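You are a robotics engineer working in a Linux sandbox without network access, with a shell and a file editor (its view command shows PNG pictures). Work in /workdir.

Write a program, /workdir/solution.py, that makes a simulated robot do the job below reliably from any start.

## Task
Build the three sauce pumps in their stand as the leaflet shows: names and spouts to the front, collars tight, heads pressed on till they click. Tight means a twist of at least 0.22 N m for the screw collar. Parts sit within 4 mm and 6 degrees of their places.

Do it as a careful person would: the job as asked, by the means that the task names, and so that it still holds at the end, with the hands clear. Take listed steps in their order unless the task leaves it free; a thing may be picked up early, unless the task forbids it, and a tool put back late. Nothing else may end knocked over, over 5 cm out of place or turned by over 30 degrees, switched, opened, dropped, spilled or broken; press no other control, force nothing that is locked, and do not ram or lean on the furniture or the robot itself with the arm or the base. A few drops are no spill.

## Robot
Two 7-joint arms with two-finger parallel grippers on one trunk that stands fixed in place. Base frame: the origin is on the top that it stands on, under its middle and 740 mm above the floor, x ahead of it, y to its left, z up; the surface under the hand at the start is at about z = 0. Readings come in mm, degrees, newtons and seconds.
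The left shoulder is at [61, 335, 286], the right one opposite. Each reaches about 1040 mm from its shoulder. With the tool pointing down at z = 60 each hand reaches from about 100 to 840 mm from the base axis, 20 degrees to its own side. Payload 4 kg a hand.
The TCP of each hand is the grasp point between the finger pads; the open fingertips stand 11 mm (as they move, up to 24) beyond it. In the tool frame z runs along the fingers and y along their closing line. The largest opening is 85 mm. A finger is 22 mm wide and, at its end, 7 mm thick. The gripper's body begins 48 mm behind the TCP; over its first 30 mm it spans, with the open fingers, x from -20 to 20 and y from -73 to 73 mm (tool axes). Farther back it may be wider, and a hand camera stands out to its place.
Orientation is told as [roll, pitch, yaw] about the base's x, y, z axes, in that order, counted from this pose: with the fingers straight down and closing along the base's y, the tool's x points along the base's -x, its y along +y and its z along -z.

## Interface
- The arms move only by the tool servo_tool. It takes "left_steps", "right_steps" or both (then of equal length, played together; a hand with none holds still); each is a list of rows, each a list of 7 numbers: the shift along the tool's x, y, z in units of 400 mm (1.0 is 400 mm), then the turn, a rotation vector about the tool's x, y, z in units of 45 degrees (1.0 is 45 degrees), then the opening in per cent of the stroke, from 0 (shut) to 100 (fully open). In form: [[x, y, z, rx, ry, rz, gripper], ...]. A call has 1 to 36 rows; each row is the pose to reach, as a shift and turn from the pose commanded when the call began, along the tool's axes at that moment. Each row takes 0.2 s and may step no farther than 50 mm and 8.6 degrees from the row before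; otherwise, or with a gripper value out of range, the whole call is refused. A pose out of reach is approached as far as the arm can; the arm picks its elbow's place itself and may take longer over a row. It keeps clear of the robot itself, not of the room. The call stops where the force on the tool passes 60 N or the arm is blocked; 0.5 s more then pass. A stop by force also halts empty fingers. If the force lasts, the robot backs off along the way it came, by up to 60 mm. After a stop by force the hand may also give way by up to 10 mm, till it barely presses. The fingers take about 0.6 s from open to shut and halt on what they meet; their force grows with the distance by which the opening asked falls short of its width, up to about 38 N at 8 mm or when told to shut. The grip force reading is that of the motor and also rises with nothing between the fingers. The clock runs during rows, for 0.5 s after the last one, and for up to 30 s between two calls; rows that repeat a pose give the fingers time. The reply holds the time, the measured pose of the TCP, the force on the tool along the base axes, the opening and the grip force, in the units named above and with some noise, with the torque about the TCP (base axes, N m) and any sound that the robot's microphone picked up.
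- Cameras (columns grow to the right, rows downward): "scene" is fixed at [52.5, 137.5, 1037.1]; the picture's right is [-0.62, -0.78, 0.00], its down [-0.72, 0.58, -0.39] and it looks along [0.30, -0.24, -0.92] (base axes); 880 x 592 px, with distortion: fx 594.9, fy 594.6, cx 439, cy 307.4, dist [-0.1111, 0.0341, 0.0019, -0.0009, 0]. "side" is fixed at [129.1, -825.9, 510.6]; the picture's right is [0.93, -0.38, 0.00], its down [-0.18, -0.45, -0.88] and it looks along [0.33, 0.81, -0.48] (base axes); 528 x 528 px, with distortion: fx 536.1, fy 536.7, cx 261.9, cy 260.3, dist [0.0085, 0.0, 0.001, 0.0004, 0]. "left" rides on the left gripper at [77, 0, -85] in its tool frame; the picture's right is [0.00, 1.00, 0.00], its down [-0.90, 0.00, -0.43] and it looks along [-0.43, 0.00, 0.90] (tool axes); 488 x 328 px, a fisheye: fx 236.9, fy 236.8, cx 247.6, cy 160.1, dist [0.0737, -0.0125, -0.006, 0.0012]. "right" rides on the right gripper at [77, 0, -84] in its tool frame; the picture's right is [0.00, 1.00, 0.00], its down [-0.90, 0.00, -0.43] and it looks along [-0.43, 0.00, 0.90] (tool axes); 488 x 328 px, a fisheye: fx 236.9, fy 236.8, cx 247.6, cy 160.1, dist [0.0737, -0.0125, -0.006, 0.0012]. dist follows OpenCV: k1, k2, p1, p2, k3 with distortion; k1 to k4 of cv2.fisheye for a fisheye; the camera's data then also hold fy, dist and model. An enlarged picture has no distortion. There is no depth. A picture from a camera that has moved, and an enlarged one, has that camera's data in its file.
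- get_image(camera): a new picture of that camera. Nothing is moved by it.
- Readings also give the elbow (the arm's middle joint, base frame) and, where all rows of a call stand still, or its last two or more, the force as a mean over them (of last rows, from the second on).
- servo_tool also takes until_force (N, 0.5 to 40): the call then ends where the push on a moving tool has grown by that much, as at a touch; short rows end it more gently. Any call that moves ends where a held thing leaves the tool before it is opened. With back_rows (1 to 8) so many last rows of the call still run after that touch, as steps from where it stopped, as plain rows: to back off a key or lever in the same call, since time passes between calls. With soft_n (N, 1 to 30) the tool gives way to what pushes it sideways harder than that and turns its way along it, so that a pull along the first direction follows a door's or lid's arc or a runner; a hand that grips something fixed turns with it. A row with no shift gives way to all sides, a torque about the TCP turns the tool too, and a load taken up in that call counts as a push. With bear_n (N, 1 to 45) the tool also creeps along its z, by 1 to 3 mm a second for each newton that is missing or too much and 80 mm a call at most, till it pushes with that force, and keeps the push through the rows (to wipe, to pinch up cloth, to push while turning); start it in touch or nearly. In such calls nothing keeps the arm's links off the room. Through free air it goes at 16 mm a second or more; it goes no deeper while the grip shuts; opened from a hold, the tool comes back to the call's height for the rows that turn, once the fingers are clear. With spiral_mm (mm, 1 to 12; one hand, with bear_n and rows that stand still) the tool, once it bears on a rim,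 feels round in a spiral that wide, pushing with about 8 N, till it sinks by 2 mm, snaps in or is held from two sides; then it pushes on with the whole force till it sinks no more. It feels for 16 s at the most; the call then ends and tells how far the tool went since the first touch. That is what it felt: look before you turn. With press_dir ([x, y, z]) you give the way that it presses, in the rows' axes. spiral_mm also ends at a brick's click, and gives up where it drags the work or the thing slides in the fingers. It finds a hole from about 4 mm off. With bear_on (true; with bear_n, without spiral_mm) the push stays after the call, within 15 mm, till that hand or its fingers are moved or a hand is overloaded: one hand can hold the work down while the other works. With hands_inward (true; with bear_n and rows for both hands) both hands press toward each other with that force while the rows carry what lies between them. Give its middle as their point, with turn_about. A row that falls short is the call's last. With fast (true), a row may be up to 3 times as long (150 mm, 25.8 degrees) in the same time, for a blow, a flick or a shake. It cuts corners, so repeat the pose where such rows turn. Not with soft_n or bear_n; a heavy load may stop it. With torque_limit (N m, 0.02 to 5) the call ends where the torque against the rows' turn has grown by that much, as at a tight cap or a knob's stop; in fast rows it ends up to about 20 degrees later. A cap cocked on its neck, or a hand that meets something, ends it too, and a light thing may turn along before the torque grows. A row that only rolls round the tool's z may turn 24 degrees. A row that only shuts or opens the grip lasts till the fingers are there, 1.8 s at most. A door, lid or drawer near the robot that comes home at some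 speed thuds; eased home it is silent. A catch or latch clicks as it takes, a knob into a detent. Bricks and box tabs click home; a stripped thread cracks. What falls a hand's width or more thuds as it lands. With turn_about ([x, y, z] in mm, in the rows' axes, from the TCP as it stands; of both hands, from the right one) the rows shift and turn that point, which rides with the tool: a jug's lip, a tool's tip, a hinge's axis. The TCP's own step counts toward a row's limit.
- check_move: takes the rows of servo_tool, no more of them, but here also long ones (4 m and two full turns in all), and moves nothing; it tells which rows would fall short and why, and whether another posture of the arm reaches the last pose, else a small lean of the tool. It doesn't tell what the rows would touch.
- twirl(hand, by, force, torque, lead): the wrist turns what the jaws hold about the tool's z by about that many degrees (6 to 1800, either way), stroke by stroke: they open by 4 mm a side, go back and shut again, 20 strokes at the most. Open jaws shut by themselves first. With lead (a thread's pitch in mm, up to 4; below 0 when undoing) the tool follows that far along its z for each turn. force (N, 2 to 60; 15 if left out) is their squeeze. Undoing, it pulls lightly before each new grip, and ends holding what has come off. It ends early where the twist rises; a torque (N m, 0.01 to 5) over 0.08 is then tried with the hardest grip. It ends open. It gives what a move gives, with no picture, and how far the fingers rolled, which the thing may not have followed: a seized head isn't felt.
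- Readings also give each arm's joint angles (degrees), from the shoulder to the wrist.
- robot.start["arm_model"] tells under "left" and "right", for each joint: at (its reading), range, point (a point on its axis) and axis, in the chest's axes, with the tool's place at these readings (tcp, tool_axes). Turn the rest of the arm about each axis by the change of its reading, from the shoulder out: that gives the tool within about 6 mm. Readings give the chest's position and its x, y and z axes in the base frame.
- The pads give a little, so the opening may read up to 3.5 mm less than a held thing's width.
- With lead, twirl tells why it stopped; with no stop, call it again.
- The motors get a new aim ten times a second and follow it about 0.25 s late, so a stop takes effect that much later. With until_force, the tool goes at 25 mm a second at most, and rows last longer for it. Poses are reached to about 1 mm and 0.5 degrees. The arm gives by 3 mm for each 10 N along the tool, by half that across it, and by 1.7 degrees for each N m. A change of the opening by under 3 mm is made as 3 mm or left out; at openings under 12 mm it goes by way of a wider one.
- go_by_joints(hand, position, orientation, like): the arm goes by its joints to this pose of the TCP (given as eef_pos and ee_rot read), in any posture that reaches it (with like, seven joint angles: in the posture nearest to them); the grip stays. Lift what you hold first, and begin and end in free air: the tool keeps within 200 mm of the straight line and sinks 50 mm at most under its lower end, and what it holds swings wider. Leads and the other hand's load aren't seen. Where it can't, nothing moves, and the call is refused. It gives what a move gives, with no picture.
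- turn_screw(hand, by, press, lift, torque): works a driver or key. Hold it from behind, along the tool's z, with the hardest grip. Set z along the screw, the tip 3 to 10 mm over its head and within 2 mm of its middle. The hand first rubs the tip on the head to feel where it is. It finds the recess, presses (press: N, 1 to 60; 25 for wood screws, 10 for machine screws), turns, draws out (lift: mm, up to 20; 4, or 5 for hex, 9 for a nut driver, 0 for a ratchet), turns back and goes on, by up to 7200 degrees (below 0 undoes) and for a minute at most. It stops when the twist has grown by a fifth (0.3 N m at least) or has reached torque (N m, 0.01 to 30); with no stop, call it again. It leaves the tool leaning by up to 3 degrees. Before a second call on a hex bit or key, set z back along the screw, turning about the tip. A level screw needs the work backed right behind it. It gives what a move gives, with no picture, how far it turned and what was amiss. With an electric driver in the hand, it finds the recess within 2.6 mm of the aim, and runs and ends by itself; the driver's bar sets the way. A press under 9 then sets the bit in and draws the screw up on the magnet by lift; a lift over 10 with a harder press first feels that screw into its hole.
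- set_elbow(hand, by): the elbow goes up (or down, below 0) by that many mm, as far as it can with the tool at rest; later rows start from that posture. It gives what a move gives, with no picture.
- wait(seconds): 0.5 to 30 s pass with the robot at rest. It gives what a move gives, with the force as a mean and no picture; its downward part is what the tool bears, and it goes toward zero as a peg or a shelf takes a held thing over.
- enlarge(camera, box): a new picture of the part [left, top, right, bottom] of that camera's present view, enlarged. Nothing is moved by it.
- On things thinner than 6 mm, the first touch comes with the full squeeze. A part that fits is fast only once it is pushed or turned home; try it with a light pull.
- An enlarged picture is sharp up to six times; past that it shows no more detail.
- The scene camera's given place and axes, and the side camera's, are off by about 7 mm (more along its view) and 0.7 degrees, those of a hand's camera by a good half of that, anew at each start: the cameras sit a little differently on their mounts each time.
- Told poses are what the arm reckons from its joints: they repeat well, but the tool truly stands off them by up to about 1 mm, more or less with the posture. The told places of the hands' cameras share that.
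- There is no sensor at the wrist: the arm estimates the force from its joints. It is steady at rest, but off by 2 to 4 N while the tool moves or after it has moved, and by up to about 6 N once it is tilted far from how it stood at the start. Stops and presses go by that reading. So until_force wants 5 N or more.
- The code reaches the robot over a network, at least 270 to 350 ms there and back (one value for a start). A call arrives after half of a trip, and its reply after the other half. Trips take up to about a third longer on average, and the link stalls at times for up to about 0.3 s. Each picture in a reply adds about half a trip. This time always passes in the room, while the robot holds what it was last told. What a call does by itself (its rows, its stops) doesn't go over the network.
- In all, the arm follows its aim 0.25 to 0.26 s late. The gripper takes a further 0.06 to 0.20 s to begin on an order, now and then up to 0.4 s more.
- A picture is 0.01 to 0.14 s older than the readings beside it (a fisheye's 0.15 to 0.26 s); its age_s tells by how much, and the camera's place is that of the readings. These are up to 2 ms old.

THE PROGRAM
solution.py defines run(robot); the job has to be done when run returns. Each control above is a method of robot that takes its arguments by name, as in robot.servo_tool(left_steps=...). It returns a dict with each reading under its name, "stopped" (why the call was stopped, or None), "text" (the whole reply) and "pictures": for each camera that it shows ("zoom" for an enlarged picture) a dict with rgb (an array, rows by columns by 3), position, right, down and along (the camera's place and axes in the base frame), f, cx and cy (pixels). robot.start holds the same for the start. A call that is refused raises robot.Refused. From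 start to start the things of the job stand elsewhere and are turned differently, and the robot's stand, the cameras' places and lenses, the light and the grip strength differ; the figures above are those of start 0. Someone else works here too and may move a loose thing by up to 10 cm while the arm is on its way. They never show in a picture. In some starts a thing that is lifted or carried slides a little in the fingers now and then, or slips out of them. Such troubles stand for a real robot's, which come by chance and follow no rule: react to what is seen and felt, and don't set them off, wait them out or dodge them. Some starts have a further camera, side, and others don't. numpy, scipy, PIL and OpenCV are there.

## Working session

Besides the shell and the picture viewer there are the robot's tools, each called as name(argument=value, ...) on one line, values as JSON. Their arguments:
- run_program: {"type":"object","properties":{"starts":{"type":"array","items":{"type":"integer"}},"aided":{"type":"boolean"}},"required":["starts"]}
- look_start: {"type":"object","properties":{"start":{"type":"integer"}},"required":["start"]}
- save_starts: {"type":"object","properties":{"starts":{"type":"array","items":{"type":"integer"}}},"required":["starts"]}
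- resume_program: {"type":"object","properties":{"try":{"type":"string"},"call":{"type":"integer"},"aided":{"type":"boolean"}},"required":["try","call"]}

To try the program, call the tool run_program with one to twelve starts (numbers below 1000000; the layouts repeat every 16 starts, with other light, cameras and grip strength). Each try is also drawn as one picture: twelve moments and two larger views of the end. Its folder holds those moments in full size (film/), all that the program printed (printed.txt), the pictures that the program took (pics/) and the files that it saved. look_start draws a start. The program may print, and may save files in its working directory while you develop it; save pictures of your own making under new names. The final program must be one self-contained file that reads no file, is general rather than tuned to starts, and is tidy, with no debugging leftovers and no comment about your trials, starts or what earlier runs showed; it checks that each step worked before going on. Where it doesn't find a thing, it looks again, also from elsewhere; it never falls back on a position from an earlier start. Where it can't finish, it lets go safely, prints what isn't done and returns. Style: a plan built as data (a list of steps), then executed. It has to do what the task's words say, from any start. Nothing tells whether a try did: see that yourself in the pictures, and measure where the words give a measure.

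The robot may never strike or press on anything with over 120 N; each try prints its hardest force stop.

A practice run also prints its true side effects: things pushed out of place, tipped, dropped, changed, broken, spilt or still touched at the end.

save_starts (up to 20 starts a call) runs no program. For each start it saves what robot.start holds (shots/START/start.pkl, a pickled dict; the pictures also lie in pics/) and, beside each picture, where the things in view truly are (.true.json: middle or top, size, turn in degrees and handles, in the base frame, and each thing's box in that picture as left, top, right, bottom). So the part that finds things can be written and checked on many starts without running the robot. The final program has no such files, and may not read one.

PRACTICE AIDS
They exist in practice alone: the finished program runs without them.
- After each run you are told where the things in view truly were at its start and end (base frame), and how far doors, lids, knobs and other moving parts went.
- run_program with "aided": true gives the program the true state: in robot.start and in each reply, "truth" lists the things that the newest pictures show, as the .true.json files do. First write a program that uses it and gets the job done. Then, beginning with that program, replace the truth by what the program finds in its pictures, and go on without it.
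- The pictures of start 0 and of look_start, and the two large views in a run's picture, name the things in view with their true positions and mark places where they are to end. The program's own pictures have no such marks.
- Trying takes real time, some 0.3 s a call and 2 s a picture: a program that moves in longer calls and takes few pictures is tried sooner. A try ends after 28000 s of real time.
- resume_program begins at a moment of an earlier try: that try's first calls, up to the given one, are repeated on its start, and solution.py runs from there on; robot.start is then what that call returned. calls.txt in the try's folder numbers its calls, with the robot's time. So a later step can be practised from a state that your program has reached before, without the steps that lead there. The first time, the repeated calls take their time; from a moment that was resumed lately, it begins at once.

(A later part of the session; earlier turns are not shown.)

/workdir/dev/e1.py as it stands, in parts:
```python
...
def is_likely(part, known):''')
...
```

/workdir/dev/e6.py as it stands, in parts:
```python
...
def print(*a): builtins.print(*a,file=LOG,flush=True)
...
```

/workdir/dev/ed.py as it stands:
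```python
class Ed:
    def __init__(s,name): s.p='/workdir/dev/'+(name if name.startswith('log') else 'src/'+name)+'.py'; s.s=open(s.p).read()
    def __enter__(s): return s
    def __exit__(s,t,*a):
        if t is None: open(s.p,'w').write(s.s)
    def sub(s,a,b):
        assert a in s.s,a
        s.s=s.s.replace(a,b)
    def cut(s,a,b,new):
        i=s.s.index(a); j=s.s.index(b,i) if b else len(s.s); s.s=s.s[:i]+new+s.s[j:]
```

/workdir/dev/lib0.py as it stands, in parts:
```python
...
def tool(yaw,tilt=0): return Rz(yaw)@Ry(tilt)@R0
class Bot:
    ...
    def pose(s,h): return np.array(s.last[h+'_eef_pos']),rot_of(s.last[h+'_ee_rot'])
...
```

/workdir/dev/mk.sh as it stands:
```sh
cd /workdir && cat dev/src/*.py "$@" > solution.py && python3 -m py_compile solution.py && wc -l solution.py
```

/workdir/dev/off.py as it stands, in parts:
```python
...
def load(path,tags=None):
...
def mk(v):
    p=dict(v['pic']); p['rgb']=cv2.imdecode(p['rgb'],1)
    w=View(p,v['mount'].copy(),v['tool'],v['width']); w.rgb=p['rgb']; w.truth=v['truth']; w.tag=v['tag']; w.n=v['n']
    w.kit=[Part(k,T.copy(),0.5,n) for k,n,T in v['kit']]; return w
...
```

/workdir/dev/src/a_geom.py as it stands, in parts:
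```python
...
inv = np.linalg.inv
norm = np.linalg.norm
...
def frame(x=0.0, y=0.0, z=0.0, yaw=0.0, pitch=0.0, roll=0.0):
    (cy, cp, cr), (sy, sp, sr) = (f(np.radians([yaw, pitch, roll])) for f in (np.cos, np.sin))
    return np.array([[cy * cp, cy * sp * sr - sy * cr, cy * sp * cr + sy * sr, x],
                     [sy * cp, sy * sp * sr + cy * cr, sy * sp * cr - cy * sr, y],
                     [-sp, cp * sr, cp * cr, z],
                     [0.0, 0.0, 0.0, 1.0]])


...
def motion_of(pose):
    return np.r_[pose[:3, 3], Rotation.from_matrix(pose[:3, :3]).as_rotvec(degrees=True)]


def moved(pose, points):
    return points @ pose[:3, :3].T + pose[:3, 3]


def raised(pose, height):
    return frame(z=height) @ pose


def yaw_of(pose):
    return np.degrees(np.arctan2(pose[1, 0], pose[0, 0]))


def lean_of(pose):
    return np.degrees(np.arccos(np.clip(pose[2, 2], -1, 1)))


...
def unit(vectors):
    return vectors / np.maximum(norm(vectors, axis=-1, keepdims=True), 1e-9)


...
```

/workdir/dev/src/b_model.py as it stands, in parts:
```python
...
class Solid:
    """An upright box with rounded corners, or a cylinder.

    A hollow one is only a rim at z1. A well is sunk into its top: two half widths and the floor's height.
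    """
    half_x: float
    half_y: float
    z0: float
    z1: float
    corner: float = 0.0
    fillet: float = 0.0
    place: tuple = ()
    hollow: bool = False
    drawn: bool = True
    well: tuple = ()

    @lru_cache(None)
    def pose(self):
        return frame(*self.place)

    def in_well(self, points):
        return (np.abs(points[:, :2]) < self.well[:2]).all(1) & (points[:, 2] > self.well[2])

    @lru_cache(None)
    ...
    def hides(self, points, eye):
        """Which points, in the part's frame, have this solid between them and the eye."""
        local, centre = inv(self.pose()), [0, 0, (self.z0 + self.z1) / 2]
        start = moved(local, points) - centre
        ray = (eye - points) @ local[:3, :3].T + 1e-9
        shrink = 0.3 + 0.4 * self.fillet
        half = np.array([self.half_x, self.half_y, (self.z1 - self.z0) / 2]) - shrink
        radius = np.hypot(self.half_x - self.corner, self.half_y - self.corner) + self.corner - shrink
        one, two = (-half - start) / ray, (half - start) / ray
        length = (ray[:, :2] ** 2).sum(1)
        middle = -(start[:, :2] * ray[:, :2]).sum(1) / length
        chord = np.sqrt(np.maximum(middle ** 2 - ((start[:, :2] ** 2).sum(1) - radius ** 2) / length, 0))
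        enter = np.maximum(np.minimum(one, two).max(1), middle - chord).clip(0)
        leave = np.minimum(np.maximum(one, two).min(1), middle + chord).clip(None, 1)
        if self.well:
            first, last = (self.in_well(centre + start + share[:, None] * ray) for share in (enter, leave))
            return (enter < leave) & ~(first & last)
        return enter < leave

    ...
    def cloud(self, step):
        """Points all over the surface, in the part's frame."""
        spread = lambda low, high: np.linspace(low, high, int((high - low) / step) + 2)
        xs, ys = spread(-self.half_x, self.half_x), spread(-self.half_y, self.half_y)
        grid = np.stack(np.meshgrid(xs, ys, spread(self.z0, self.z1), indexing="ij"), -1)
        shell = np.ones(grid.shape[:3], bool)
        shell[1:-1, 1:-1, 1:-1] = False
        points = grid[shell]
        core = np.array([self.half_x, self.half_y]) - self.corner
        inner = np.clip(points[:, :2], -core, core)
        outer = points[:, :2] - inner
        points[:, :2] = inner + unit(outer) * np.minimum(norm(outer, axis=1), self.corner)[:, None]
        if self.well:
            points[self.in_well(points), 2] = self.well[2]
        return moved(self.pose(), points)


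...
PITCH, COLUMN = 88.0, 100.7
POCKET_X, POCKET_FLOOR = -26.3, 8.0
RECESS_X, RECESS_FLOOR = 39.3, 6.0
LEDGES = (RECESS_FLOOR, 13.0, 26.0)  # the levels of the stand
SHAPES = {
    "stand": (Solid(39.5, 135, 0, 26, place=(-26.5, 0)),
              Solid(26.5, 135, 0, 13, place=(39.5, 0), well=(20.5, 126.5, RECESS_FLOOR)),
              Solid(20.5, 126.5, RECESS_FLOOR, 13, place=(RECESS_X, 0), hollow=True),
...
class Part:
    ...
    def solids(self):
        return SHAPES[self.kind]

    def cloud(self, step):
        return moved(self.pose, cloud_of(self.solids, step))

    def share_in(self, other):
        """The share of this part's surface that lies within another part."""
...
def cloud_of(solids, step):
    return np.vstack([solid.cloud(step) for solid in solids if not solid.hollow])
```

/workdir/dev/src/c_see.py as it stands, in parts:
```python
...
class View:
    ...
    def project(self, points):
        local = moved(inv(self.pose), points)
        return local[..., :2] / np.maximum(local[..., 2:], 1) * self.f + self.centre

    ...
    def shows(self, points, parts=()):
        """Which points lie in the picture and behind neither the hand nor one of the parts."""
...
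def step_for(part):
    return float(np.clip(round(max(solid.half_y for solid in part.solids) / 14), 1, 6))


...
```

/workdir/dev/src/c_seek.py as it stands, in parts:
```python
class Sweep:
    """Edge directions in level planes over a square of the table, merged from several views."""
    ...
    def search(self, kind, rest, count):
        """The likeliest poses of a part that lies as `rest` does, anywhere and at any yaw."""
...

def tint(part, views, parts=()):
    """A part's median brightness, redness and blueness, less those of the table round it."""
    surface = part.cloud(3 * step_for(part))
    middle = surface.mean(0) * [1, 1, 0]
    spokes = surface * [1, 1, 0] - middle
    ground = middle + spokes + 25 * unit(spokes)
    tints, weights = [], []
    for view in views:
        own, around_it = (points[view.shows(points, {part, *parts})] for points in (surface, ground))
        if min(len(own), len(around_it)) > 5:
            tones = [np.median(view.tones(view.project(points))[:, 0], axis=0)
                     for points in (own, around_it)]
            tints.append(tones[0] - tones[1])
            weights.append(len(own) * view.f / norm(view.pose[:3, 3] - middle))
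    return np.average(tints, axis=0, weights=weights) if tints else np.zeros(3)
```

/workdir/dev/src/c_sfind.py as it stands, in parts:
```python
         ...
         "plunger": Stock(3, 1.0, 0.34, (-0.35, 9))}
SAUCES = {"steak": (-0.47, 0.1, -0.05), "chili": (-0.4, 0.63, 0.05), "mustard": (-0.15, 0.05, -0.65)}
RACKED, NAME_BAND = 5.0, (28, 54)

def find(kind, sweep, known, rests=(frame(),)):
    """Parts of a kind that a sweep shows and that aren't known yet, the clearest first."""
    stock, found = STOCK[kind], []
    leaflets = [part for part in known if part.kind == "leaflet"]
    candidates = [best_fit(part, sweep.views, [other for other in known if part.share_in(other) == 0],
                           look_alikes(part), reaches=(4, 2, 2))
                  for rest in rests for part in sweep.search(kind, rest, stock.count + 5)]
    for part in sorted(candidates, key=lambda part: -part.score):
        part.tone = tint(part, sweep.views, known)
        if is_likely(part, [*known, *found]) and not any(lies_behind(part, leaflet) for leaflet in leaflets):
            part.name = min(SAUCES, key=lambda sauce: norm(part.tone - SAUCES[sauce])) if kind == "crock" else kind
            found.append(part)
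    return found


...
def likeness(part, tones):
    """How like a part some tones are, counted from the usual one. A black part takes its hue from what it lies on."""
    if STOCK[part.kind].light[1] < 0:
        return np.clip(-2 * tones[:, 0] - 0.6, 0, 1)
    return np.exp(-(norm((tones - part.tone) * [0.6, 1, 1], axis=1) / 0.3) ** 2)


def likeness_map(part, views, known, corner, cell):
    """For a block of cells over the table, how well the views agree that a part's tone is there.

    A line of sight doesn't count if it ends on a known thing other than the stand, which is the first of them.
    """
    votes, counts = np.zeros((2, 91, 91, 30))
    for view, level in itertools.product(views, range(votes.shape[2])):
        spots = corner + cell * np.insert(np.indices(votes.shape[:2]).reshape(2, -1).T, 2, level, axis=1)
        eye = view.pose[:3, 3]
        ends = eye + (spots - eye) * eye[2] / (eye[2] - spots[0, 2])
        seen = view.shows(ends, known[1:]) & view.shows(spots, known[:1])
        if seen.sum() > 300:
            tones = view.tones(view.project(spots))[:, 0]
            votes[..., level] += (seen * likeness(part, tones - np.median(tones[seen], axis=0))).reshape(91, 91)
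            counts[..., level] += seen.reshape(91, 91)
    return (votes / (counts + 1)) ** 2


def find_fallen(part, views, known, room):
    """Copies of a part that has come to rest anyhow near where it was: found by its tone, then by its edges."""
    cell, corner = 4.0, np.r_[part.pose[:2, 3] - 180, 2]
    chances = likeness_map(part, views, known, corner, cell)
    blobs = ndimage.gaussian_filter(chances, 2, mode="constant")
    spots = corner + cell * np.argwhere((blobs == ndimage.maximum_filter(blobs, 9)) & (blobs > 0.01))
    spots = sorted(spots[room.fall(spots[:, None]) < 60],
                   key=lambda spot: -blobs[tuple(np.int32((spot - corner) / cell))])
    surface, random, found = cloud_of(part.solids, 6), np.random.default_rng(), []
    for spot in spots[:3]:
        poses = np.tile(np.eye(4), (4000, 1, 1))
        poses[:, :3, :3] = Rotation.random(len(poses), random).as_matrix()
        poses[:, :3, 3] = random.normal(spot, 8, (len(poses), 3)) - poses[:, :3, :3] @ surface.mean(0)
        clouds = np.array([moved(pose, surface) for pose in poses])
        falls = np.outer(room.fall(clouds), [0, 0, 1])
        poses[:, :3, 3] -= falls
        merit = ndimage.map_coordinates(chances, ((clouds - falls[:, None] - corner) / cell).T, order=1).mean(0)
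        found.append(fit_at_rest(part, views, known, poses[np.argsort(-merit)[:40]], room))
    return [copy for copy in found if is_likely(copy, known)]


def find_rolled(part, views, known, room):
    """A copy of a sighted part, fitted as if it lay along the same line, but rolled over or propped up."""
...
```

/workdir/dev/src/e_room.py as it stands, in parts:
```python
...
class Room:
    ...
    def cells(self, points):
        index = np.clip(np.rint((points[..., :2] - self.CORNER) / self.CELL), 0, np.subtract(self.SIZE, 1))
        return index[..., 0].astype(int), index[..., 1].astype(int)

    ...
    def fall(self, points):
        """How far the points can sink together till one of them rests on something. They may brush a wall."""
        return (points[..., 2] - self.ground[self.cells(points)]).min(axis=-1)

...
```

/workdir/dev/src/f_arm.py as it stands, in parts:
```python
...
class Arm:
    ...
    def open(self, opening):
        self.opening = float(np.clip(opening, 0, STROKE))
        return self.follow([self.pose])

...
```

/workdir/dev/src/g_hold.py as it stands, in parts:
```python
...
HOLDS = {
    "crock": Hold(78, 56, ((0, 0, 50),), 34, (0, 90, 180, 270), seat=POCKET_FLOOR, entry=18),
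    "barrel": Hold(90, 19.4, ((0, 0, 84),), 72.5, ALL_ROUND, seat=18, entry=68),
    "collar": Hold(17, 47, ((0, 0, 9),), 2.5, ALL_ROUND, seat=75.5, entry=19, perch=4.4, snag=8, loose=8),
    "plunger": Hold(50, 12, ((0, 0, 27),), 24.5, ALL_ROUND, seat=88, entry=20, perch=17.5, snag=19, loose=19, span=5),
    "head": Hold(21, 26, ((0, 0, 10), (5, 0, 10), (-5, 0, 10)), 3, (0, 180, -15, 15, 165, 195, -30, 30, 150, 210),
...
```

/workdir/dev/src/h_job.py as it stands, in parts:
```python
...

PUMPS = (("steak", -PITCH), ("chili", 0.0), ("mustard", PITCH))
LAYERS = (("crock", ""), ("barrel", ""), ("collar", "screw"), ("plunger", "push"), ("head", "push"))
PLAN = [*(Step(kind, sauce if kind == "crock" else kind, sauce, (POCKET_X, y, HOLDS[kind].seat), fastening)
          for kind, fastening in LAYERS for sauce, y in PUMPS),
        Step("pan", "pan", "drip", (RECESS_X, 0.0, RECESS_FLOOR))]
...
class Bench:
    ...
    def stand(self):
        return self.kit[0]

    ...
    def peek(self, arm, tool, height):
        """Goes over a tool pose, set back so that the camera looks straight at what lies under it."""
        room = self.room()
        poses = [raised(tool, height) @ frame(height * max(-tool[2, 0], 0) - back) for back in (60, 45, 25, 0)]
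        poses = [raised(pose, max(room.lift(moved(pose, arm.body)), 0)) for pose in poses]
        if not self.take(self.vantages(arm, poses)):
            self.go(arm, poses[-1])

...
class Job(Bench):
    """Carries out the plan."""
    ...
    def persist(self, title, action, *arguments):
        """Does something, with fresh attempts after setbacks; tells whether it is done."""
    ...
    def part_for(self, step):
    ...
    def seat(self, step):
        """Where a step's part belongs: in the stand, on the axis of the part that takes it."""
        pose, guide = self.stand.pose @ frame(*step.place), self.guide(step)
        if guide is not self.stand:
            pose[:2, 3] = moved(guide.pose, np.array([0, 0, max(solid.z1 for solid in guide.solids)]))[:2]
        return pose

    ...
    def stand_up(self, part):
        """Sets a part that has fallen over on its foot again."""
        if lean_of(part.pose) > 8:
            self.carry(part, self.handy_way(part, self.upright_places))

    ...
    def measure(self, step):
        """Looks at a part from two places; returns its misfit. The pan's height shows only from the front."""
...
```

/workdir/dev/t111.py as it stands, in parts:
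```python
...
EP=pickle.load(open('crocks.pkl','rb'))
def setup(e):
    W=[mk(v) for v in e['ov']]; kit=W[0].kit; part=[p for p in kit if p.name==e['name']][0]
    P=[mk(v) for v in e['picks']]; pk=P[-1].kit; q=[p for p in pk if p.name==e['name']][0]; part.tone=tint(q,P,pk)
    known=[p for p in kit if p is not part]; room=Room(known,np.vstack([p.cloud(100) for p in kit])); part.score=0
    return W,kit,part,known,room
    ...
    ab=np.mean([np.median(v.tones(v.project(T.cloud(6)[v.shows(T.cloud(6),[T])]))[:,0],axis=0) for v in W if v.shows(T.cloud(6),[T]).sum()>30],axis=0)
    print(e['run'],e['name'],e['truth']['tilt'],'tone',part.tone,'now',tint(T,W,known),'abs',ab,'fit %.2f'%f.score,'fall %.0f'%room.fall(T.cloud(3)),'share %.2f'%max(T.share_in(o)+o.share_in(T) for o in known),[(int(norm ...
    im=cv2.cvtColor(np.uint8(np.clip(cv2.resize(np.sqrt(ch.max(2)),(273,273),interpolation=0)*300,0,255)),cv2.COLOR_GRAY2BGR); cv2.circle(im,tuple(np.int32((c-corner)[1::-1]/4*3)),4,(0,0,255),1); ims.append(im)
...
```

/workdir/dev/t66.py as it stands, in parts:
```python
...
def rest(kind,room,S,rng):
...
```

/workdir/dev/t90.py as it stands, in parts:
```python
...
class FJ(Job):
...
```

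```bash
cd /workdir/dev; cat > e5.py <<'EOF'
from ed import Ed
with Ed('b_model') as e:
    e.sub('''    A hollow one is only a rim at z1. A well is sunk into its top: two half widths and the floor's height.
''','''    A hollow one is only a rim at z1. Wells are sunk into its top: two half widths, the floor's height, and each y.
''')
    e.sub("    well: tuple = ()","    wells: tuple = ()")
    e.sub('''        return (np.abs(points[:, :2]) < self.well[:2]).all(1) & (points[:, 2] > self.well[2])
''','''        (half_x, half_y, floor, *middles), (x, y, z) = self.wells, points.T
        return (np.abs(x) < half_x) & (np.abs(y[:, None] - middles).min(1) < half_y) & (z > floor)
''')
    e.sub("if self.well:","if self.wells:")
    e.sub("= self.well[2]","= self.wells[2]")
    e.sub("Solid(39.5, 135, 0, 26, place=(-26.5, 0)),","Solid(39.5, 135, 0, 26, place=(-26.5, 0), wells=(29.3, 29.3, POCKET_FLOOR, -PITCH, 0, PITCH)),")
    e.sub("well=(20.5, 126.5, RECESS_FLOOR))","wells=(20.5, 126.5, RECESS_FLOOR, 0))")
with Ed('c_seek') as e:
    e.cut('def tint(part, views, parts=()):',None,'''def shades(part, views, parts):
    """For each view that shows a part: its tones less the table's round it, and a weight."""
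    surface = part.cloud(3 * step_for(part))
    middle = surface.mean(0) * [1, 1, 0]
    spokes = surface * [1, 1, 0] - middle
    rings = [middle + spokes + gap * unit(spokes) for gap in (25, 90)]
    for view in views:
        own, inner, outer = (points[view.shows(points, {part, *parts})] for points in (surface, *rings))
        table = inner if len(inner) > len(outer) / 4 else outer
        if min(len(own), len(table)) > 5:
            tones = [view.tones(view.project(points))[:, 0] for points in (own, table)]
            yield tones[0] - np.median(tones[1], axis=0), len(own) * view.f / norm(view.pose[:3, 3] - middle)


def tint(part, views, parts=(), measure=lambda tones: np.median(tones, axis=0)):
    """A part's median brightness, redness and blueness, or three other measures of its tones."""
    found = [(measure(tones), weight) for tones, weight in shades(part, views, parts)]
    return sum((value * weight for value, weight in found), np.zeros(3)) / sum((weight for _, weight in found), 1e-9)
''')
EOF
python e5.py; ls -la ../runs/*/data.pkl | awk '{print $5,$9}' | tr '\n' ' '; cat > t113.py <<'EOF'
from t111 import *
def sauciness(t):
    light,red,blue=t.T
    chili,mustard=np.clip([(red+0.4*blue-0.2)/0.25,(-blue-0.6*red-0.12)/0.25],0,1)
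    return np.array([np.clip((0.8*red-light-0.17)/0.2,0,1)*(1-chili)*(1-mustard),chili,mustard])
M=lambda t:sauciness(t).mean(1)
for e in EP:
    W,kit,part,known,room=setup(e); T=replace(part,pose=e['pose'])
    print(e['run'],e['name'],tint(T,W,known),tint(T,W,known,M),'fall %.0f'%room.fall(T.cloud(3)),'share %.2f'%max(T.share_in(o)+o.share_in(T) for o in known))
out=[]
for f in sorted(glob.glob('../runs/0[23]*/data.pkl')):
    try: vs=pickle.load(open(f,'rb'))['views']
    except Exception as x: continue
    sv=[v for v in vs if v['tag'].startswith('survey')]; rest=[v for v in vs if not v['tag'].startswith('survey')]
    if not sv or not rest: continue
    kit=mk(rest[0]).kit; W=[]
    for v in sv:
        w=mk(v); w.mount[:]=[u for u in vs if u['side']==v['side']][-1]['mount']; W.append(w)
    line=f[8:20]
    for p in sorted((p for p in kit if p.kind=='crock'),key=lambda p:list(SAUCES).index(p.name)):
        out.append((f,p.name,list(shades(p,W,kit)))); line+=' %s %s'%(p.name[0],tint(p,W,kit,M))
    print(line,flush=True)
pickle.dump(out,open('shades.pkl','wb'))
EOF
timeout 570 python t113.py
```

```text
13088915 ../runs/010_start2/data.pkl 13088915 ../runs/010_start5/data.pkl 23084218 ../runs/011_start21/data.pkl 23084218 ../runs/012_start16/data.pkl 23084218 ../runs/012_start19/data.pkl 23084218 ../runs/012_start20/data.pkl 23084218 ../runs/012_start22/data.pkl 18780448 ../runs/012_start23/data.pkl 18780448 ../runs/012_start24/data.pkl 18780448 ../runs/012_start25/data.pkl 23084218 ../runs/012_start28/data.pkl 18780448 ../runs/012_start30/data.pkl 13543418 ../runs/013_start2/data.pkl 13915575 ../runs/013_start7/data.pkl 6475205 ../runs/014_start72/data.pkl 3330294 ../runs/014_start73/data.pkl 5749739 ../runs/014_start79/data.pkl 16976765 ../runs/015_start64/data.pkl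 13144365 ../runs/015_start65/data.pkl 11440034 ../runs/015_start67/data.pkl 24872554 ../runs/015_start68/data.pkl 12430191 ../runs/015_start74/data.pkl 14518110 ../runs/015_start78/data.pkl 14059893 ../runs/017_start64/data.pkl 12318442 ../runs/017_start67/data.pkl 15667444 ../runs/017_start68/data.pkl 15978270 ../runs/017_start7/data.pkl 14556209 ../runs/017_start72/data.pkl 19912923 ../runs/017_start73/data.pkl 17244573 ../runs/017_start74/data.pkl 24688518 ../runs/017_start78/data.pkl 739593 ../runs/018_start73/data.pkl 6966422 ../runs/019_start73/data.pkl 18919384 ../runs/020_start64/data.pkl 13434738 ../runs/020_start82/data.pkl 18188932 ../runs/020_start85/data.pkl 16050244 ../runs/020_start86/data.pkl 13855393 ../runs/020_start91/data.pkl 14575054 ../runs/020_start92/data.pkl 19601947 ../runs/020_start93/data.pkl 15373056 ../runs/020_start95/data.pkl 20034836 ../runs/021_start64/data.pkl 22015946 ../runs/021_start65/data.pkl 32573520 ../runs/021_start73/data.pkl 19565219 ../runs/021_start85/data.pkl 33069083 ../runs/021_start91/data.pkl 29304050 ../runs/021_start95/data.pkl 16765240 ../runs/022_start100/data.pkl 14276901 ../runs/022_start101/data.pkl 16650856 ../runs/022_start102/data.pkl 18957418 ../runs/022_start103/data.pkl 15406211 ../runs/022_start104/data.pkl 12532864 ../runs/022_start105/data.pkl 18291285 ../runs/022_start106/data.pkl 16347321 ../runs/022_start107/data.pkl 2075 ../runs/023_start101/data.pkl 307220 ../runs/024_start101/data.pkl 19329394 ../runs/025_start108/data.pkl 12575584 ../runs/025_start109/data.pkl 16974697 ../runs/025_start110/data.pkl 16083698 ../runs/025_start111/data.pkl 12889515 ../runs/025_start112/data.pkl 18951157 ../runs/025_start113/data.pkl 16401745 ../runs/025_start114/data.pkl 14986349 ../runs/025_start115/data.pkl 2952205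 ../runs/026_start73/data.pkl 7471977 ../runs/027_start73/data.pkl 6279759 ../runs/028_start73/data.pkl 4982618 ../runs/030_start109/data.pkl 9054131 ../runs/032_start127/data.pkl 8738974 ../runs/033_start110/data.pkl 10377186 ../runs/033_start113/data.pkl 24578768 ../runs/033_start122/data.pkl 15612222 ../runs/033_start127/data.pkl 23636109 ../runs/037_start104/data.pkl 40833449 ../runs/037_start111/data.pkl 35557010 ../runs/037_start122/data.pkl 39621295 ../runs/041_start106/data.pkl 43685173 ../runs/041_start111/data.pkl 47983120 ../runs/041_start145/data.pkl 37757042 ../runs/041_start148/data.pkl 145 steak [-0.53 -0.1   0.37] [0.58 0.06 0.  ] fall -0 share 0.00
145 steak [-0.43 -0.16  0.39] [0.46 0.06 0.  ] fall -0 share 0.02
145 chili [-0.31  0.15  0.44] [0.14 0.5  0.  ] fall -0 share 0.01
148 steak [-0.25  0.05  0.11] [0.41 0.07 0.  ] fall -2 share 0.01
106 steak [-0.36  0.07 -0.02] [0.66 0.04 0.  ] fall -0 share 0.00
106 steak [-0.4   0.08  0.07] [0.48 0.1  0.  ] fall -6 share 0.00
111 steak [-0.13 -0.01  0.2 ] [0.25 0.04 0.  ] fall 0 share 0.00
111 steak [-0.22 -0.15  0.35] [0.31 0.04 0.  ] fall 0 share 0.00
111 steak [-0.38  0.06  0.01] [0.67 0.03 0.  ] fall -1 share 0.00
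111 chili [-0.27  0.48  0.02] [0.17 0.65 0.  ] fall -1 share 0.00
111 chili [-0.24  0.38  0.08] [0.21 0.6  0.  ] fall -16 share 0.10
111 mustard [-0.17  0.05 -0.4 ] [0.06 0.   0.61] fall -0 share 0.03
111 mustard [-0.1   0.05 -0.4 ] [0.04 0.   0.61] fall -1 share 0.04
111 mustard [-0.18  0.04 -0.66] [0.13 0.   0.55] fall -2 share 0.02
020_start64/ s [0.63 0.07 0.  ] c [0.21 0.58 0.  ] m [0.07 0.   0.85]
020_start82/ s [0.72 0.05 0.  ] c [0.24 0.6  0.  ] m [0.08 0.   0.77]
020_start85/ s [0.66 0.05 0.  ] c [0.15 0.72 0.  ] m [0.04 0.   0.87]
020_start86/ s [0.65 0.02 0.  ] c [0.22 0.65 0.  ] m [0.08 0.   0.8 ]
020_start91/ s [0.72 0.05 0.  ] c [0.24 0.59 0.  ] m [0.06 0.   0.77]
020_start92/ s [0.67 0.05 0.  ] c [0.25 0.58 0.  ] m [0.06 0.   0.81]
020_start93/ s [0.7  0.08 0.  ] c [0.23 0.66 0.  ] m [0.02 0.   0.83]
020_start95/ s [0.72 0.03 0.  ] c [0.29 0.6  0.  ] m [0.07 0.   0.8 ]
021_start64/ s [0.63 0.06 0.  ] c [0.2  0.58 0.  ] m [0.06 0.   0.85]
021_start65/ s [0.71 0.05 0.  ] c [0.16 0.74 0.  ] m [0.06 0.   0.83]
021_start73/ s [0.67 0.08 0.  ] c [0.16 0.68 0.  ] m [0.07 0.   0.83]
021_start85/ s [0.66 0.05 0.  ] c [0.14 0.73 0.  ] m [0.04 0.   0.86]
021_start91/ s [0.72 0.05 0.  ] c [0.24 0.6  0.  ] m [0.06 0.   0.76]
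021_start95/ s [0.72 0.03 0.  ] c [0.29 0.6  0.  ] m [0.07 0.   0.8 ]
022_start100 s [0.64 0.04 0.  ] c [0.22 0.65 0.  ] m [0.07 0.   0.77]
022_start101 s [0.64 0.1  0.  ] c [0.12 0.76 0.  ] m [0.05 0.   0.86]
022_start102 s [0.63 0.02 0.  ] c [0.21 0.65 0.  ] m [0.08 0.   0.81]
022_start103 s [0.68 0.07 0.  ] c [0.23 0.65 0.  ] m [0.09 0.   0.78]
022_start104 s [0.71 0.05 0.  ] c [0.19 0.72 0.  ] m [0.05 0.   0.8 ]
022_start105 s [0.66 0.07 0.  ] c [0.23 0.62 0.  ] m [0.07 0.   0.84]
022_start106 s [0.7  0.05 0.  ] c [0.21 0.62 0.  ] m [0.08 0.   0.79]
022_start107 s [0.72 0.06 0.  ] c [0.24 0.6  0.  ] m [0.07 0.   0.77]
025_start108 s [0.64 0.07 0.  ] c [0.24 0.64 0.  ] m [0.07 0.   0.83]
025_start109 s [0.71 0.1  0.  ] c [0.18 0.73 0.  ] m [0.04 0.   0.81]
025_start110 s [0.8  0.06 0.  ] c [0.19 0.69 0.  ] m [0.07 0.   0.84]
025_start111 s [0.73 0.03 0.  ] c [0.25 0.62 0.  ] m [0.06 0.   0.81]
025_start112 s [0.62 0.04 0.  ] c [0.21 0.56 0.  ] m [0.06 0.   0.85]
025_start113 s [0.71 0.05 0.  ] c [0.17 0.72 0.  ] m [0.07 0.   0.82]
025_start114 s [0.66 0.1  0.01] c [0.2  0.63 0.  ] m [0.08 0.   0.79]
025_start115 s [0.63 0.04 0.  ] c [0.18 0.72 0.  ] m [0.08 0.   0.81]
033_start110 s [0.78 0.06 0.  ] c [0.19 0.7  0.  ] m [0.07 0.   0.83]
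033_start113 s [0.65 0.04 0.  ] c [0.17 0.64 0.  ] m [0.1  0.   0.64]
033_start122 s [0.7  0.07 0.  ] c [0.2  0.61 0.  ] m [0.08 0.   0.81]
033_start127 s [0.72 0.01 0.  ] c [0.27 0.58 0.  ] m [0.07 0.   0.77]
037_start104 s [0.7  0.05 0.  ] c [0.18 0.73 0.  ] m [0.05 0.   0.79]
037_start111 s [0.72 0.03 0.  ] c [0.24 0.62 0.  ] m [0.07 0.   0.8 ]
037_start122 s [0.71 0.07 0.  ] c [0.2  0.62 0.  ] m [0.08 0.   0.81]
```

```bash
cd /workdir/dev; cat > e6.py <<'EOF'
from ed import Ed
with Ed('c_sfind') as e:
    e.sub('''SAUCES = {"steak": (-0.47, 0.1, -0.05), "chili": (-0.4, 0.63, 0.05), "mustard": (-0.15, 0.05, -0.65)}
''','''SAUCES = ("steak", "chili", "mustard")
''')
    e.sub('''            part.name = min(SAUCES, key=lambda sauce: norm(part.tone - SAUCES[sauce])) if kind == "crock" else kind
            found.append(part)
    return found
''','''            part.name = name_of(part, sweep.views, known)
            found.append(part)
    return found


def sauciness(tones):
    """How brown, red and yellow some tones are, counted from the table's. A glossy side also mirrors the ground."""
    light, red, blue = tones.T
    chili, mustard = np.clip([4 * (red + 0.4 * blue - 0.2), 4 * (-blue - 0.6 * red - 0.12)], 0, 1)
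    return np.array([np.clip(5 * (0.8 * red - light - 0.17), 0, 1) * (1 - chili) * (1 - mustard), chili, mustard])


def name_of(part, views, known):
    """A crock goes by the sauce whose colour it has, any other part by its kind."""
    if part.kind != "crock":
        return part.kind
    return SAUCES[np.argmax(tint(part, views, known, lambda tones: sauciness(tones).mean(1)))]
''')
    e.sub('''    """How like a part some tones are, counted from the usual one. A black part takes its hue from what it lies on."""
''','''    """How like a part some tones are, counted from the table's. A black part takes its hue from what it lies on."""
    if part.kind == "crock":
        return sauciness(tones)[SAUCES.index(part.name)]
''')
    e.sub('''        if seen.sum() > 300:
            tones = view.tones(view.project(spots))[:, 0]
            votes[..., level] += (seen * likeness(part, tones - np.median(tones[seen], axis=0))).reshape(91, 91)
''','''        table = seen & view.shows(ends, known[:1])
        if table.sum() > 150:
            tones = view.tones(view.project(spots))[:, 0]
            votes[..., level] += (seen * likeness(part, tones - np.median(tones[table], axis=0))).reshape(91, 91)
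''')
    e.sub('''    blobs = ndimage.gaussian_filter(chances, 2, mode="constant")
''','''    blobs = ndimage.gaussian_filter(chances, 4.5 if part.kind == "crock" else 2, mode="constant")
''')
    e.sub('''    return [copy for copy in found if is_likely(copy, known)]
''','''    return [copy for copy in found if is_likely(copy, known) and name_of(copy, views, known) == part.name]
''')
with Ed('h_job') as e:
    e.sub('''PUMPS = (("steak", -PITCH), ("chili", 0.0), ("mustard", PITCH))''','''PUMPS = tuple(zip(SAUCES, (-PITCH, 0.0, PITCH)))''')
EOF
python e6.py; cat > t114.py <<'EOF'
from t111 import *
def err(p,e):
    T=e['pose']; return '%3.0fmm %3.0fdeg sc%.2f'%(norm((p.pose@frame(z=39)-T@frame(z=39))[:3,3]),min(norm(motion_of(inv(T@frame(yaw=y))@p.pose)[3:]) for y in (0,90,180,270)),p.score)
if __name__=='__main__':
  for e in EP[int(sys.argv[1])::2]:
    W,kit,part,known,room=setup(e); t=time.time()
    F=find_fallen(part,W,known,room); line='%s %s %d: %s  %.0fs'%(e['run'],e['name'],e['truth']['tilt'],' | '.join(err(f,e) for f in F),time.time()-t)
    if F and e['close']:
        f=max(F,key=lambda f:f.score); line+=' -> rolled '+err(find_rolled(f,[mk(v) for v in e['close']],known,room),e)
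    print(line,flush=True)
EOF
(timeout 570 python t114.py 0 > /tmp/a.txt 2>&1 &) ; timeout 570 python t114.py 1 > /tmp/b.txt 2>&1; sleep 15; cat /tmp/a.txt /tmp/b.txt; grep -l 'find_fallen' t*.py
```

```text
145 steak 0:   1mm   0deg sc0.59  37s -> rolled   0mm   0deg sc0.53
145 chili 0:   1mm   0deg sc0.66  19s -> rolled   1mm   1deg sc0.56
106 steak 0:   4mm   5deg sc0.51  36s -> rolled   0mm   1deg sc0.51
111 steak 0:   1mm   1deg sc0.65  27s -> rolled   1mm   0deg sc0.61
111 steak 0:   0mm   0deg sc0.67 | 111mm  84deg sc0.35  38s -> rolled   1mm   1deg sc0.67
111 chili 0:   20s
111 mustard 0:   1mm   1deg sc0.63  18s -> rolled   1mm   0deg sc0.65
145 steak 0:   0mm   0deg sc0.60  35s -> rolled   0mm   0deg sc0.58
148 steak 59:  11mm 164deg sc0.38  32s -> rolled  16mm 179deg sc0.55
106 steak 54:  14mm 150deg sc0.35  34s
111 steak 0:   2mm   2deg sc0.56  35s -> rolled   0mm   0deg sc0.63
111 chili 90:  25mm 121deg sc0.32  19s -> rolled  16mm 123deg sc0.37
111 mustard 0:   1mm   1deg sc0.64  18s -> rolled   1mm   0deg sc0.65
111 mustard 47:  13mm 151deg sc0.44  17s -> rolled  15mm 178deg sc0.50
t114.py
t28.py
t52.py
t60.py
t61.py
t62.py
t76.py
t78.py
t79.py
t81.py
```

```bash
cd /workdir/dev; cat > t115.py <<'EOF'
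from t114 import *
PROPPED=[frame(z=3,pitch=p)@frame(-28) for p in (15,30,45,60,75)]
for e in [e for e in EP if e['truth']['tilt']][int(sys.argv[1])::2]:
    W,kit,part,known,room=setup(e); t=time.time()
    sw=Sweep(W,part.pose[:2,3],170,1.5)
    for r in PROPPED:
        print('   ',round(lean_of(r)),[err(f,e) for f in sw.search('crock',r,3)],'%.0fs'%(time.time()-t),flush=True)
    t=time.time(); F=[f for f in find('crock',sw,known,PROPPED) if f.name==part.name]
    line='%s %s %d: %s  %.0fs'%(e['run'],e['name'],e['truth']['tilt'],' | '.join(err(f,e) for f in F),time.time()-t)
    print(line,flush=True)
EOF
(timeout 570 python t115.py 0 > /tmp/a.txt 2>&1 &) ; timeout 570 python t115.py 1 > /tmp/b.txt 2>&1; sleep 15; cat /tmp/a.txt /tmp/b.txt; cat t81.py t79.py
```

```text
    15 [' 15mm  61deg sc0.17', ' 14mm  74deg sc0.16', '171mm  74deg sc0.15'] 1s
    30 [' 11mm  89deg sc0.19', '  4mm  29deg sc0.15', '207mm  29deg sc0.13'] 2s
    45 ['  2mm  14deg sc0.18', '225mm  79deg sc0.11', ' 80mm 105deg sc0.11'] 2s
    60 ['  4mm   1deg sc0.28', ' 19mm   1deg sc0.14', ' 88mm   1deg sc0.14'] 3s
    75 [' 10mm  16deg sc0.17', ' 20mm  16deg sc0.15', ' 20mm  95deg sc0.15'] 4s
148 steak 59:   4mm   1deg sc0.56 |  12mm  89deg sc0.32  11s
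    15 ['187mm  91deg sc0.17', '232mm  90deg sc0.17', ' 24mm  90deg sc0.15'] 1s
    30 [' 26mm  93deg sc0.14', '220mm  93deg sc0.13', '241mm 120deg sc0.12'] 2s
    45 [' 23mm 134deg sc0.14', '217mm  52deg sc0.11', ' 24mm  44deg sc0.10'] 2s
    60 [' 21mm  29deg sc0.15', ' 21mm  29deg sc0.12', ' 22mm 149deg sc0.12'] 3s
    75 [' 13mm  14deg sc0.18', ' 24mm  94deg sc0.15', ' 24mm  92deg sc0.15'] 4s
111 chili 90:   11s
    15 ['133mm  75deg sc0.27', '146mm  68deg sc0.27', '  8mm  69deg sc0.15'] 1s
    30 ['147mm  28deg sc0.21', '152mm  80deg sc0.21', '  9mm  24deg sc0.14'] 2s
    45 ['  8mm   9deg sc0.21', '167mm  70deg sc0.17', '164mm  78deg sc0.17'] 2s
    60 ['  5mm   6deg sc0.21', '136mm  27deg sc0.14', '133mm 115deg sc0.14'] 3s
    75 ['135mm  35deg sc0.18', '  4mm  21deg sc0.17', '136mm  66deg sc0.17'] 4s
106 steak 54:   5mm   6deg sc0.33  12s
    15 [' 96mm  48deg sc0.32', ' 92mm  31deg sc0.32', ' 89mm  61deg sc0.31'] 1s
    30 ['103mm  54deg sc0.27', '196mm  55deg sc0.25', ' 87mm  76deg sc0.24'] 2s
    45 ['  3mm   2deg sc0.34', '118mm  64deg sc0.23', '203mm  65deg sc0.19'] 2s
    60 ['  7mm  14deg sc0.24', '117mm  75deg sc0.19', '  9mm 106deg sc0.17'] 3s
    75 ['120mm  86deg sc0.21', ' 82mm  87deg sc0.20', ' 90mm 121deg sc0.19'] 4s
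111 mustard 47:   3mm   1deg sc0.53  11s
from t78 import *
G=find_fallen.__globals__; G['is_likely']=lambda p,k:True
src=open('src/c_sfind.py').read(); exec(src[src.index('def find_fallen'):src.index('def find_rolled')].replace('spots[:3]','spots[:1]'),G)
for run,i0,kind,true in [CASES[int(k)] for k in sys.argv[1]]:
    part,W,known,room,n=setup(run,i0,kind)
    for k in range(5):
        p=G['find_fallen'](part,W,known,room)[0]; q=find_rolled(p,W,known,room); print(run,'%.2f ->'%p.score,pp(q),'x',q.pose[:3,0],flush=True)
from t78 import *
ims=[]; G=find_fallen.__globals__; G['is_likely']=lambda p,k:True
src=open('src/c_sfind.py').read(); exec(src[src.index('def find_fallen'):src.index('def find_rolled')].replace('spots[:3]','spots[:1]'),G)
for run,i0,kind,true in [CASES[int(k)] for k in sys.argv[1]]:
    part,W,known,room,n=setup(run,i0,kind)
    for k in range(6):
        t=time.time(); p=G['find_fallen'](part,W,known,room)[0]; print(run,pp(p),'x',p.pose[:3,0],'%.0f s'%(time.time()-t),flush=True)
```

```bash
cd /workdir/dev; cat > t116.py <<'EOF'
from t114 import *
e=EP[5]; W,kit,part,known,room=setup(e); T=replace(part,pose=e['pose']); c=T.cloud(3); d=c[:,2]-room.ground[room.cells(c)]
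i=np.argsort(d)[:60:6]; print(np.c_[moved(inv(kit[0].pose),c[i]),d[i]]); print(motion_of(inv(kit[0].pose)@kit[1].pose))
EOF
python t116.py; cat t78.py
```

```text
[[ -86.04 -174.65    1.51   -5.71]
 [ -68.14 -172.36   -3.17   -3.17]
 [ -53.43 -173.32   -3.08   -3.08]
 [ -35.79 -174.47   -2.98   -2.98]
 [ -73.88 -169.59   -1.47   -1.47]
 [ -59.17 -170.55   -1.38   -1.38]
 [ -41.52 -171.7    -1.28   -1.28]
 [ -85.78 -172.96   -0.85   -0.85]
 [ -65.32 -174.27   -0.76   -0.76]
 [ -47.68 -175.43   -0.66   -0.66]]
[-97.44  13.03   0.     0.     0.     4.38]
from t76 import *
def crop(w,p,known,size=220,half=55):
    c=w.project(p.cloud(3).mean(0)[None])[0]; s=w.f/norm(w.pose[:3,3]-p.cloud(3).mean(0))*half
    up=size/(2*s); M=np.array([[up,0,size/2-up*c[0]],[0,up,size/2-up*c[1]]])
    im=cv2.warpAffine(np.ascontiguousarray(w.rgb[:,:,::-1]),M,(size,size),flags=cv2.INTER_CUBIC)
    for u in w.edges(p,known,1.5)[1]: cv2.circle(im,tuple(np.int32((M@[*u,1])*16)),12,(0,255,0),-1,cv2.LINE_AA,4)
    cv2.putText(im,'%.2f'%p.score,(3,14),0,0.45,(0,255,255),1); return im
if __name__=='__main__':
  ims=[]
  for run,i0,kind,true in (CASES[0],CASES[2],CASES[3]):
    part,W,known,room,n=setup(run,i0,kind)
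    G=find_fallen.__globals__; G['is_likely']=lambda p,k:True
    t=time.time(); p=find_fallen(part,W,known,room)[0]; print(pp(p),time.time()-t)
    ims+=[crop(w,p,known) for w in W]
  mont(ims,'/workdir/dev/o.png',6,220)
```

```bash
cd /workdir/dev; cat > e7.py <<'EOF'
from ed import Ed
with Ed('e_room') as e:
    e.sub("return -6 < self.fall(part.cloud(3)) < 9","return -6 - part.solids[0].fillet < self.fall(part.cloud(3)) < 9")
with Ed('c_sfind') as e:
    e.sub('''             for pitch in (0, 18, -18) for roll in range(0, 360, 30)]
''','''             for pitch in (0, 18, -18) for roll in range(0, 360, 30)]
    if part.kind == "crock":  # nearly a cube, whose neck may be on any side
        poses = [part.pose @ frame(0, 0, 31, yaw, pitch) @ frame(z=-31)
                 for yaw in range(0, 360, 90) for pitch in (0, 15, 75, 90, 105, 165, 180)]
''')
with Ed('h_job') as e:
    e.sub('''# How each kind of part can lie on the table, and how a head is let go so that it tips over toward its foot.
''','''# How each kind of part can lie on the table or on other things, and how a head is let go to tip toward its foot.
''')
    e.sub('''TIPPED = {''','''PROPPED = {"plunger": (frame(z=RACKED),),
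           "crock": (frame(z=LEDGES[-1]), *(frame(z=3, pitch=pitch) @ frame(-28, 0, -62 * (pitch > 90))
                                            for pitch in (15, 30, 45, 60, 75, 105, 120)))}
TIPPED = {''')
    e.sub('''RESTS[part.kind] + (frame(z=RACKED),) * (part.kind == "plunger")''','''RESTS[part.kind] + PROPPED.get(part.kind, ())''')
    e.sub("goal = raised(way.goal @ way.grasp, HOLDS[part.kind].entry + 24)","goal = raised(way.goal @ way.grasp, HOLDS[part.kind].clear + 4)")
    e.sub("self.peek(arm, tool(hold.run_up), hold.entry + 20)","self.peek(arm, tool(hold.run_up), hold.clear)")
    e.sub("raised(tool(hold.run_up), hold.entry + 24)","raised(tool(hold.run_up), hold.clear + 4)")
    e.sub("hold.entry + 20 - left()","hold.clear - left()")
with Ed('g_hold') as e:
    e.sub('''    above snag, and may be let go below loose. It comes down run_up in front of its place. A shift
    in the fingers counts as seen if it exceeds blur.
''','''    above snag, and may be let go below loose. It comes down run_up in front of its place. It may
    sink in the fingers by sag, and a shift in them counts as seen if it exceeds blur.
''')
    e.sub('''    blur: float = 2.5
''','''    sag: float = 18.0
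    blur: float = 2.5
''')
    e.sub('''    bites: tuple = (16,)

''','''    bites: tuple = (16,)

    @property
    def clear(self):
        """The height over its seat at which the part passes over its hole's rim, even if it has sunk."""
        return self.entry + self.sag + 2

''')
    e.sub("seat=POCKET_FLOOR, entry=18)","seat=POCKET_FLOOR, entry=18, sag=32)")
EOF
python e7.py; cat > t117.py <<'EOF'
from t90 import *
w=int(sys.argv[1]); c=collections.Counter()
for layout in (range(w,16,4)):
    for k in (0,2):
      out=[]
      for yaw in (0,90,180,270):
        for pitch in (20,47,59):
            if k==2 and yaw==270: continue
            j=FJ(layout)
            for s in PLAN[:k]: j.part_for(s).pose=j.seat(s)
            step=PLAN[k]; part=j.target=j.part_for(step); room=j.room(part)
            P=[j.seat(step)@frame(yaw=yaw)@frame(x,pitch=pitch)@frame(-28) for x in range(-20,30,2)]
            P=[raised(T,-(lambda c:(c[:,2]-room.heights[0][room.cells(c)]).min())(replace(part,pose=T).cloud(3)[np.abs(cloud_of(part.solids,3)[:,1])<24])) for T in P]
            part.pose=min(P,key=lambda T:T[2,3])
            try: j.stand_up(part); res='ok'
            except Setback as e: res=str(e)
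            out.append('%d/%d %s %s'%(yaw,pitch,res[:9],''.join(a[0] for a in j.acts)))
      print(layout,k,round(yaw_of(j.stand.pose)),' | '.join(out),flush=True)
EOF
(timeout 560 python t117.py 0 > /tmp/a.txt 2>&1 &) ; timeout 560 python t117.py 1 > /tmp/b.txt 2>&1; sleep 10; cat /tmp/a.txt /tmp/b.txt
```

```text
0 0 180 0/20 ok c | 0/47 ok c | 0/59 ok c | 90/20 ok c | 90/47 ok c | 90/59 ok c | 180/20 ok c | 180/47 ok c | 180/59 ok c | 270/20 ok c | 270/47 ok c | 270/59 ok c
0 2 180 0/20 ok c | 0/47 ok c | 0/59 ok c | 90/20 ok c | 90/47 ok c | 90/59 ok c | 180/20 ok c | 180/47 ok c | 180/59 ok c
4 0 173 0/20 ok c | 0/47 ok c | 0/59 ok c | 90/20 ok c | 90/47 ok c | 90/59 ok c | 180/20 ok c | 180/47 ok c | 180/59 ok c | 270/20 ok c | 270/47 ok c | 270/59 ok c
4 2 173 0/20 ok c | 0/47 ok c | 0/59 ok c | 90/20 ok c | 90/47 ok c | 90/59 ok c | 180/20 ok c | 180/47 ok c | 180/59 ok c
8 0 179 0/20 ok c | 0/47 ok c | 0/59 ok c | 90/20 ok c | 90/47 ok c | 90/59 ok c | 180/20 ok c | 180/47 ok c | 180/59 ok c | 270/20 ok c | 270/47 ok c | 270/59 ok c
8 2 179 0/20 ok c | 0/47 ok c | 0/59 ok c | 90/20 ok c | 90/47 ok c | 90/59 ok c | 180/20 ok c | 180/47 ok c | 180/59 ok c
12 0 179 0/20 ok c | 0/47 ok c | 0/59 ok c | 90/20 ok c | 90/47 ok c | 90/59 ok c | 180/20 ok c | 180/47 ok c | 180/59 ok c | 270/20 ok c | 270/47 ok c | 270/59 ok c
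12 2 179 0/20 ok c | 0/47 ok c | 0/59 ok c | 90/20 ok c | 90/47 ok c | 90/59 ok c | 180/20 ok c | 180/47 ok c | 180/59 ok c
1 0 0 0/20 ok c | 0/47 ok c | 0/59 ok c | 90/20 ok c | 90/47 ok c | 90/59 ok c | 180/20 ok c | 180/47 ok c | 180/59 ok c | 270/20 ok c | 270/47 ok c | 270/59 ok c
1 2 0 0/20 ok c | 0/47 ok c | 0/59 ok c | 90/20 ok c | 90/47 ok c | 90/59 ok c | 180/20 ok c | 180/47 ok c | 180/59 ok c
5 0 -177 0/20 ok c | 0/47 ok c | 0/59 ok c | 90/20 ok c | 90/47 ok c | 90/59 ok c | 180/20 ok c | 180/47 ok c | 180/59 ok c | 270/20 ok c | 270/47 ok c | 270/59 ok c
5 2 -177 0/20 ok c | 0/47 ok c | 0/59 ok c | 90/20 ok c | 90/47 ok c | 90/59 ok c | 180/20 ok c | 180/47 ok c | 180/59 ok c
9 0 180 0/20 ok c | 0/47 ok c | 0/59 ok c | 90/20 ok c | 90/47 ok c | 90/59 ok c | 180/20 ok c | 180/47 ok c | 180/59 ok c | 270/20 ok c | 270/47 ok c | 270/59 ok c
9 2 180 0/20 ok c | 0/47 ok c | 0/59 ok c | 90/20 ok c | 90/47 ok c | 90/59 ok c | 180/20 ok c | 180/47 ok c | 180/59 ok c
13 0 178 0/20 ok c | 0/47 ok c | 0/59 ok c | 90/20 ok c | 90/47 ok c | 90/59 ok c | 180/20 ok c | 180/47 ok c | 180/59 ok c | 270/20 ok c | 270/47 ok c | 270/59 ok c
13 2 178 0/20 ok c | 0/47 ok c | 0/59 ok c | 90/20 ok c | 90/47 ok c | 90/59 ok c | 180/20 ok c | 180/47 ok c | 180/59 ok c
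```

```bash
cd /workdir/dev; cat > e8.py <<'EOF'
from ed import Ed
with Ed('b_model') as e:
    e.sub('''        if other.kind == self.kind and norm((other.pose - self.pose)[:3, 3]) < 8:
            return 1.0
''','''        if other.kind == self.kind:
            if norm((other.cloud(100) - self.cloud(100)).mean(0)) < max(0.7 * self.solids[0].half_x, 8):
                return 1.0
''')
EOF
python e8.py; cat >> x8.py <<'EOF'
ATTEMPTS=6
def _run(robot):
    job=Job(robot); job.persist('kit',job.survey)
    for s in PLAN[:3]+PLAN[-1:]:
        globals()['ATTEMPTS']=5 if s.kind=='crock' else 7
        print(' RESULT',s,job.persist(s,job.attempt,s))
    job.persist('end',job.withdraw)
EOF
cd ..; sh dev/mk.sh dev/log.py dev/x8.py
```

```text
2087 solution.py
```

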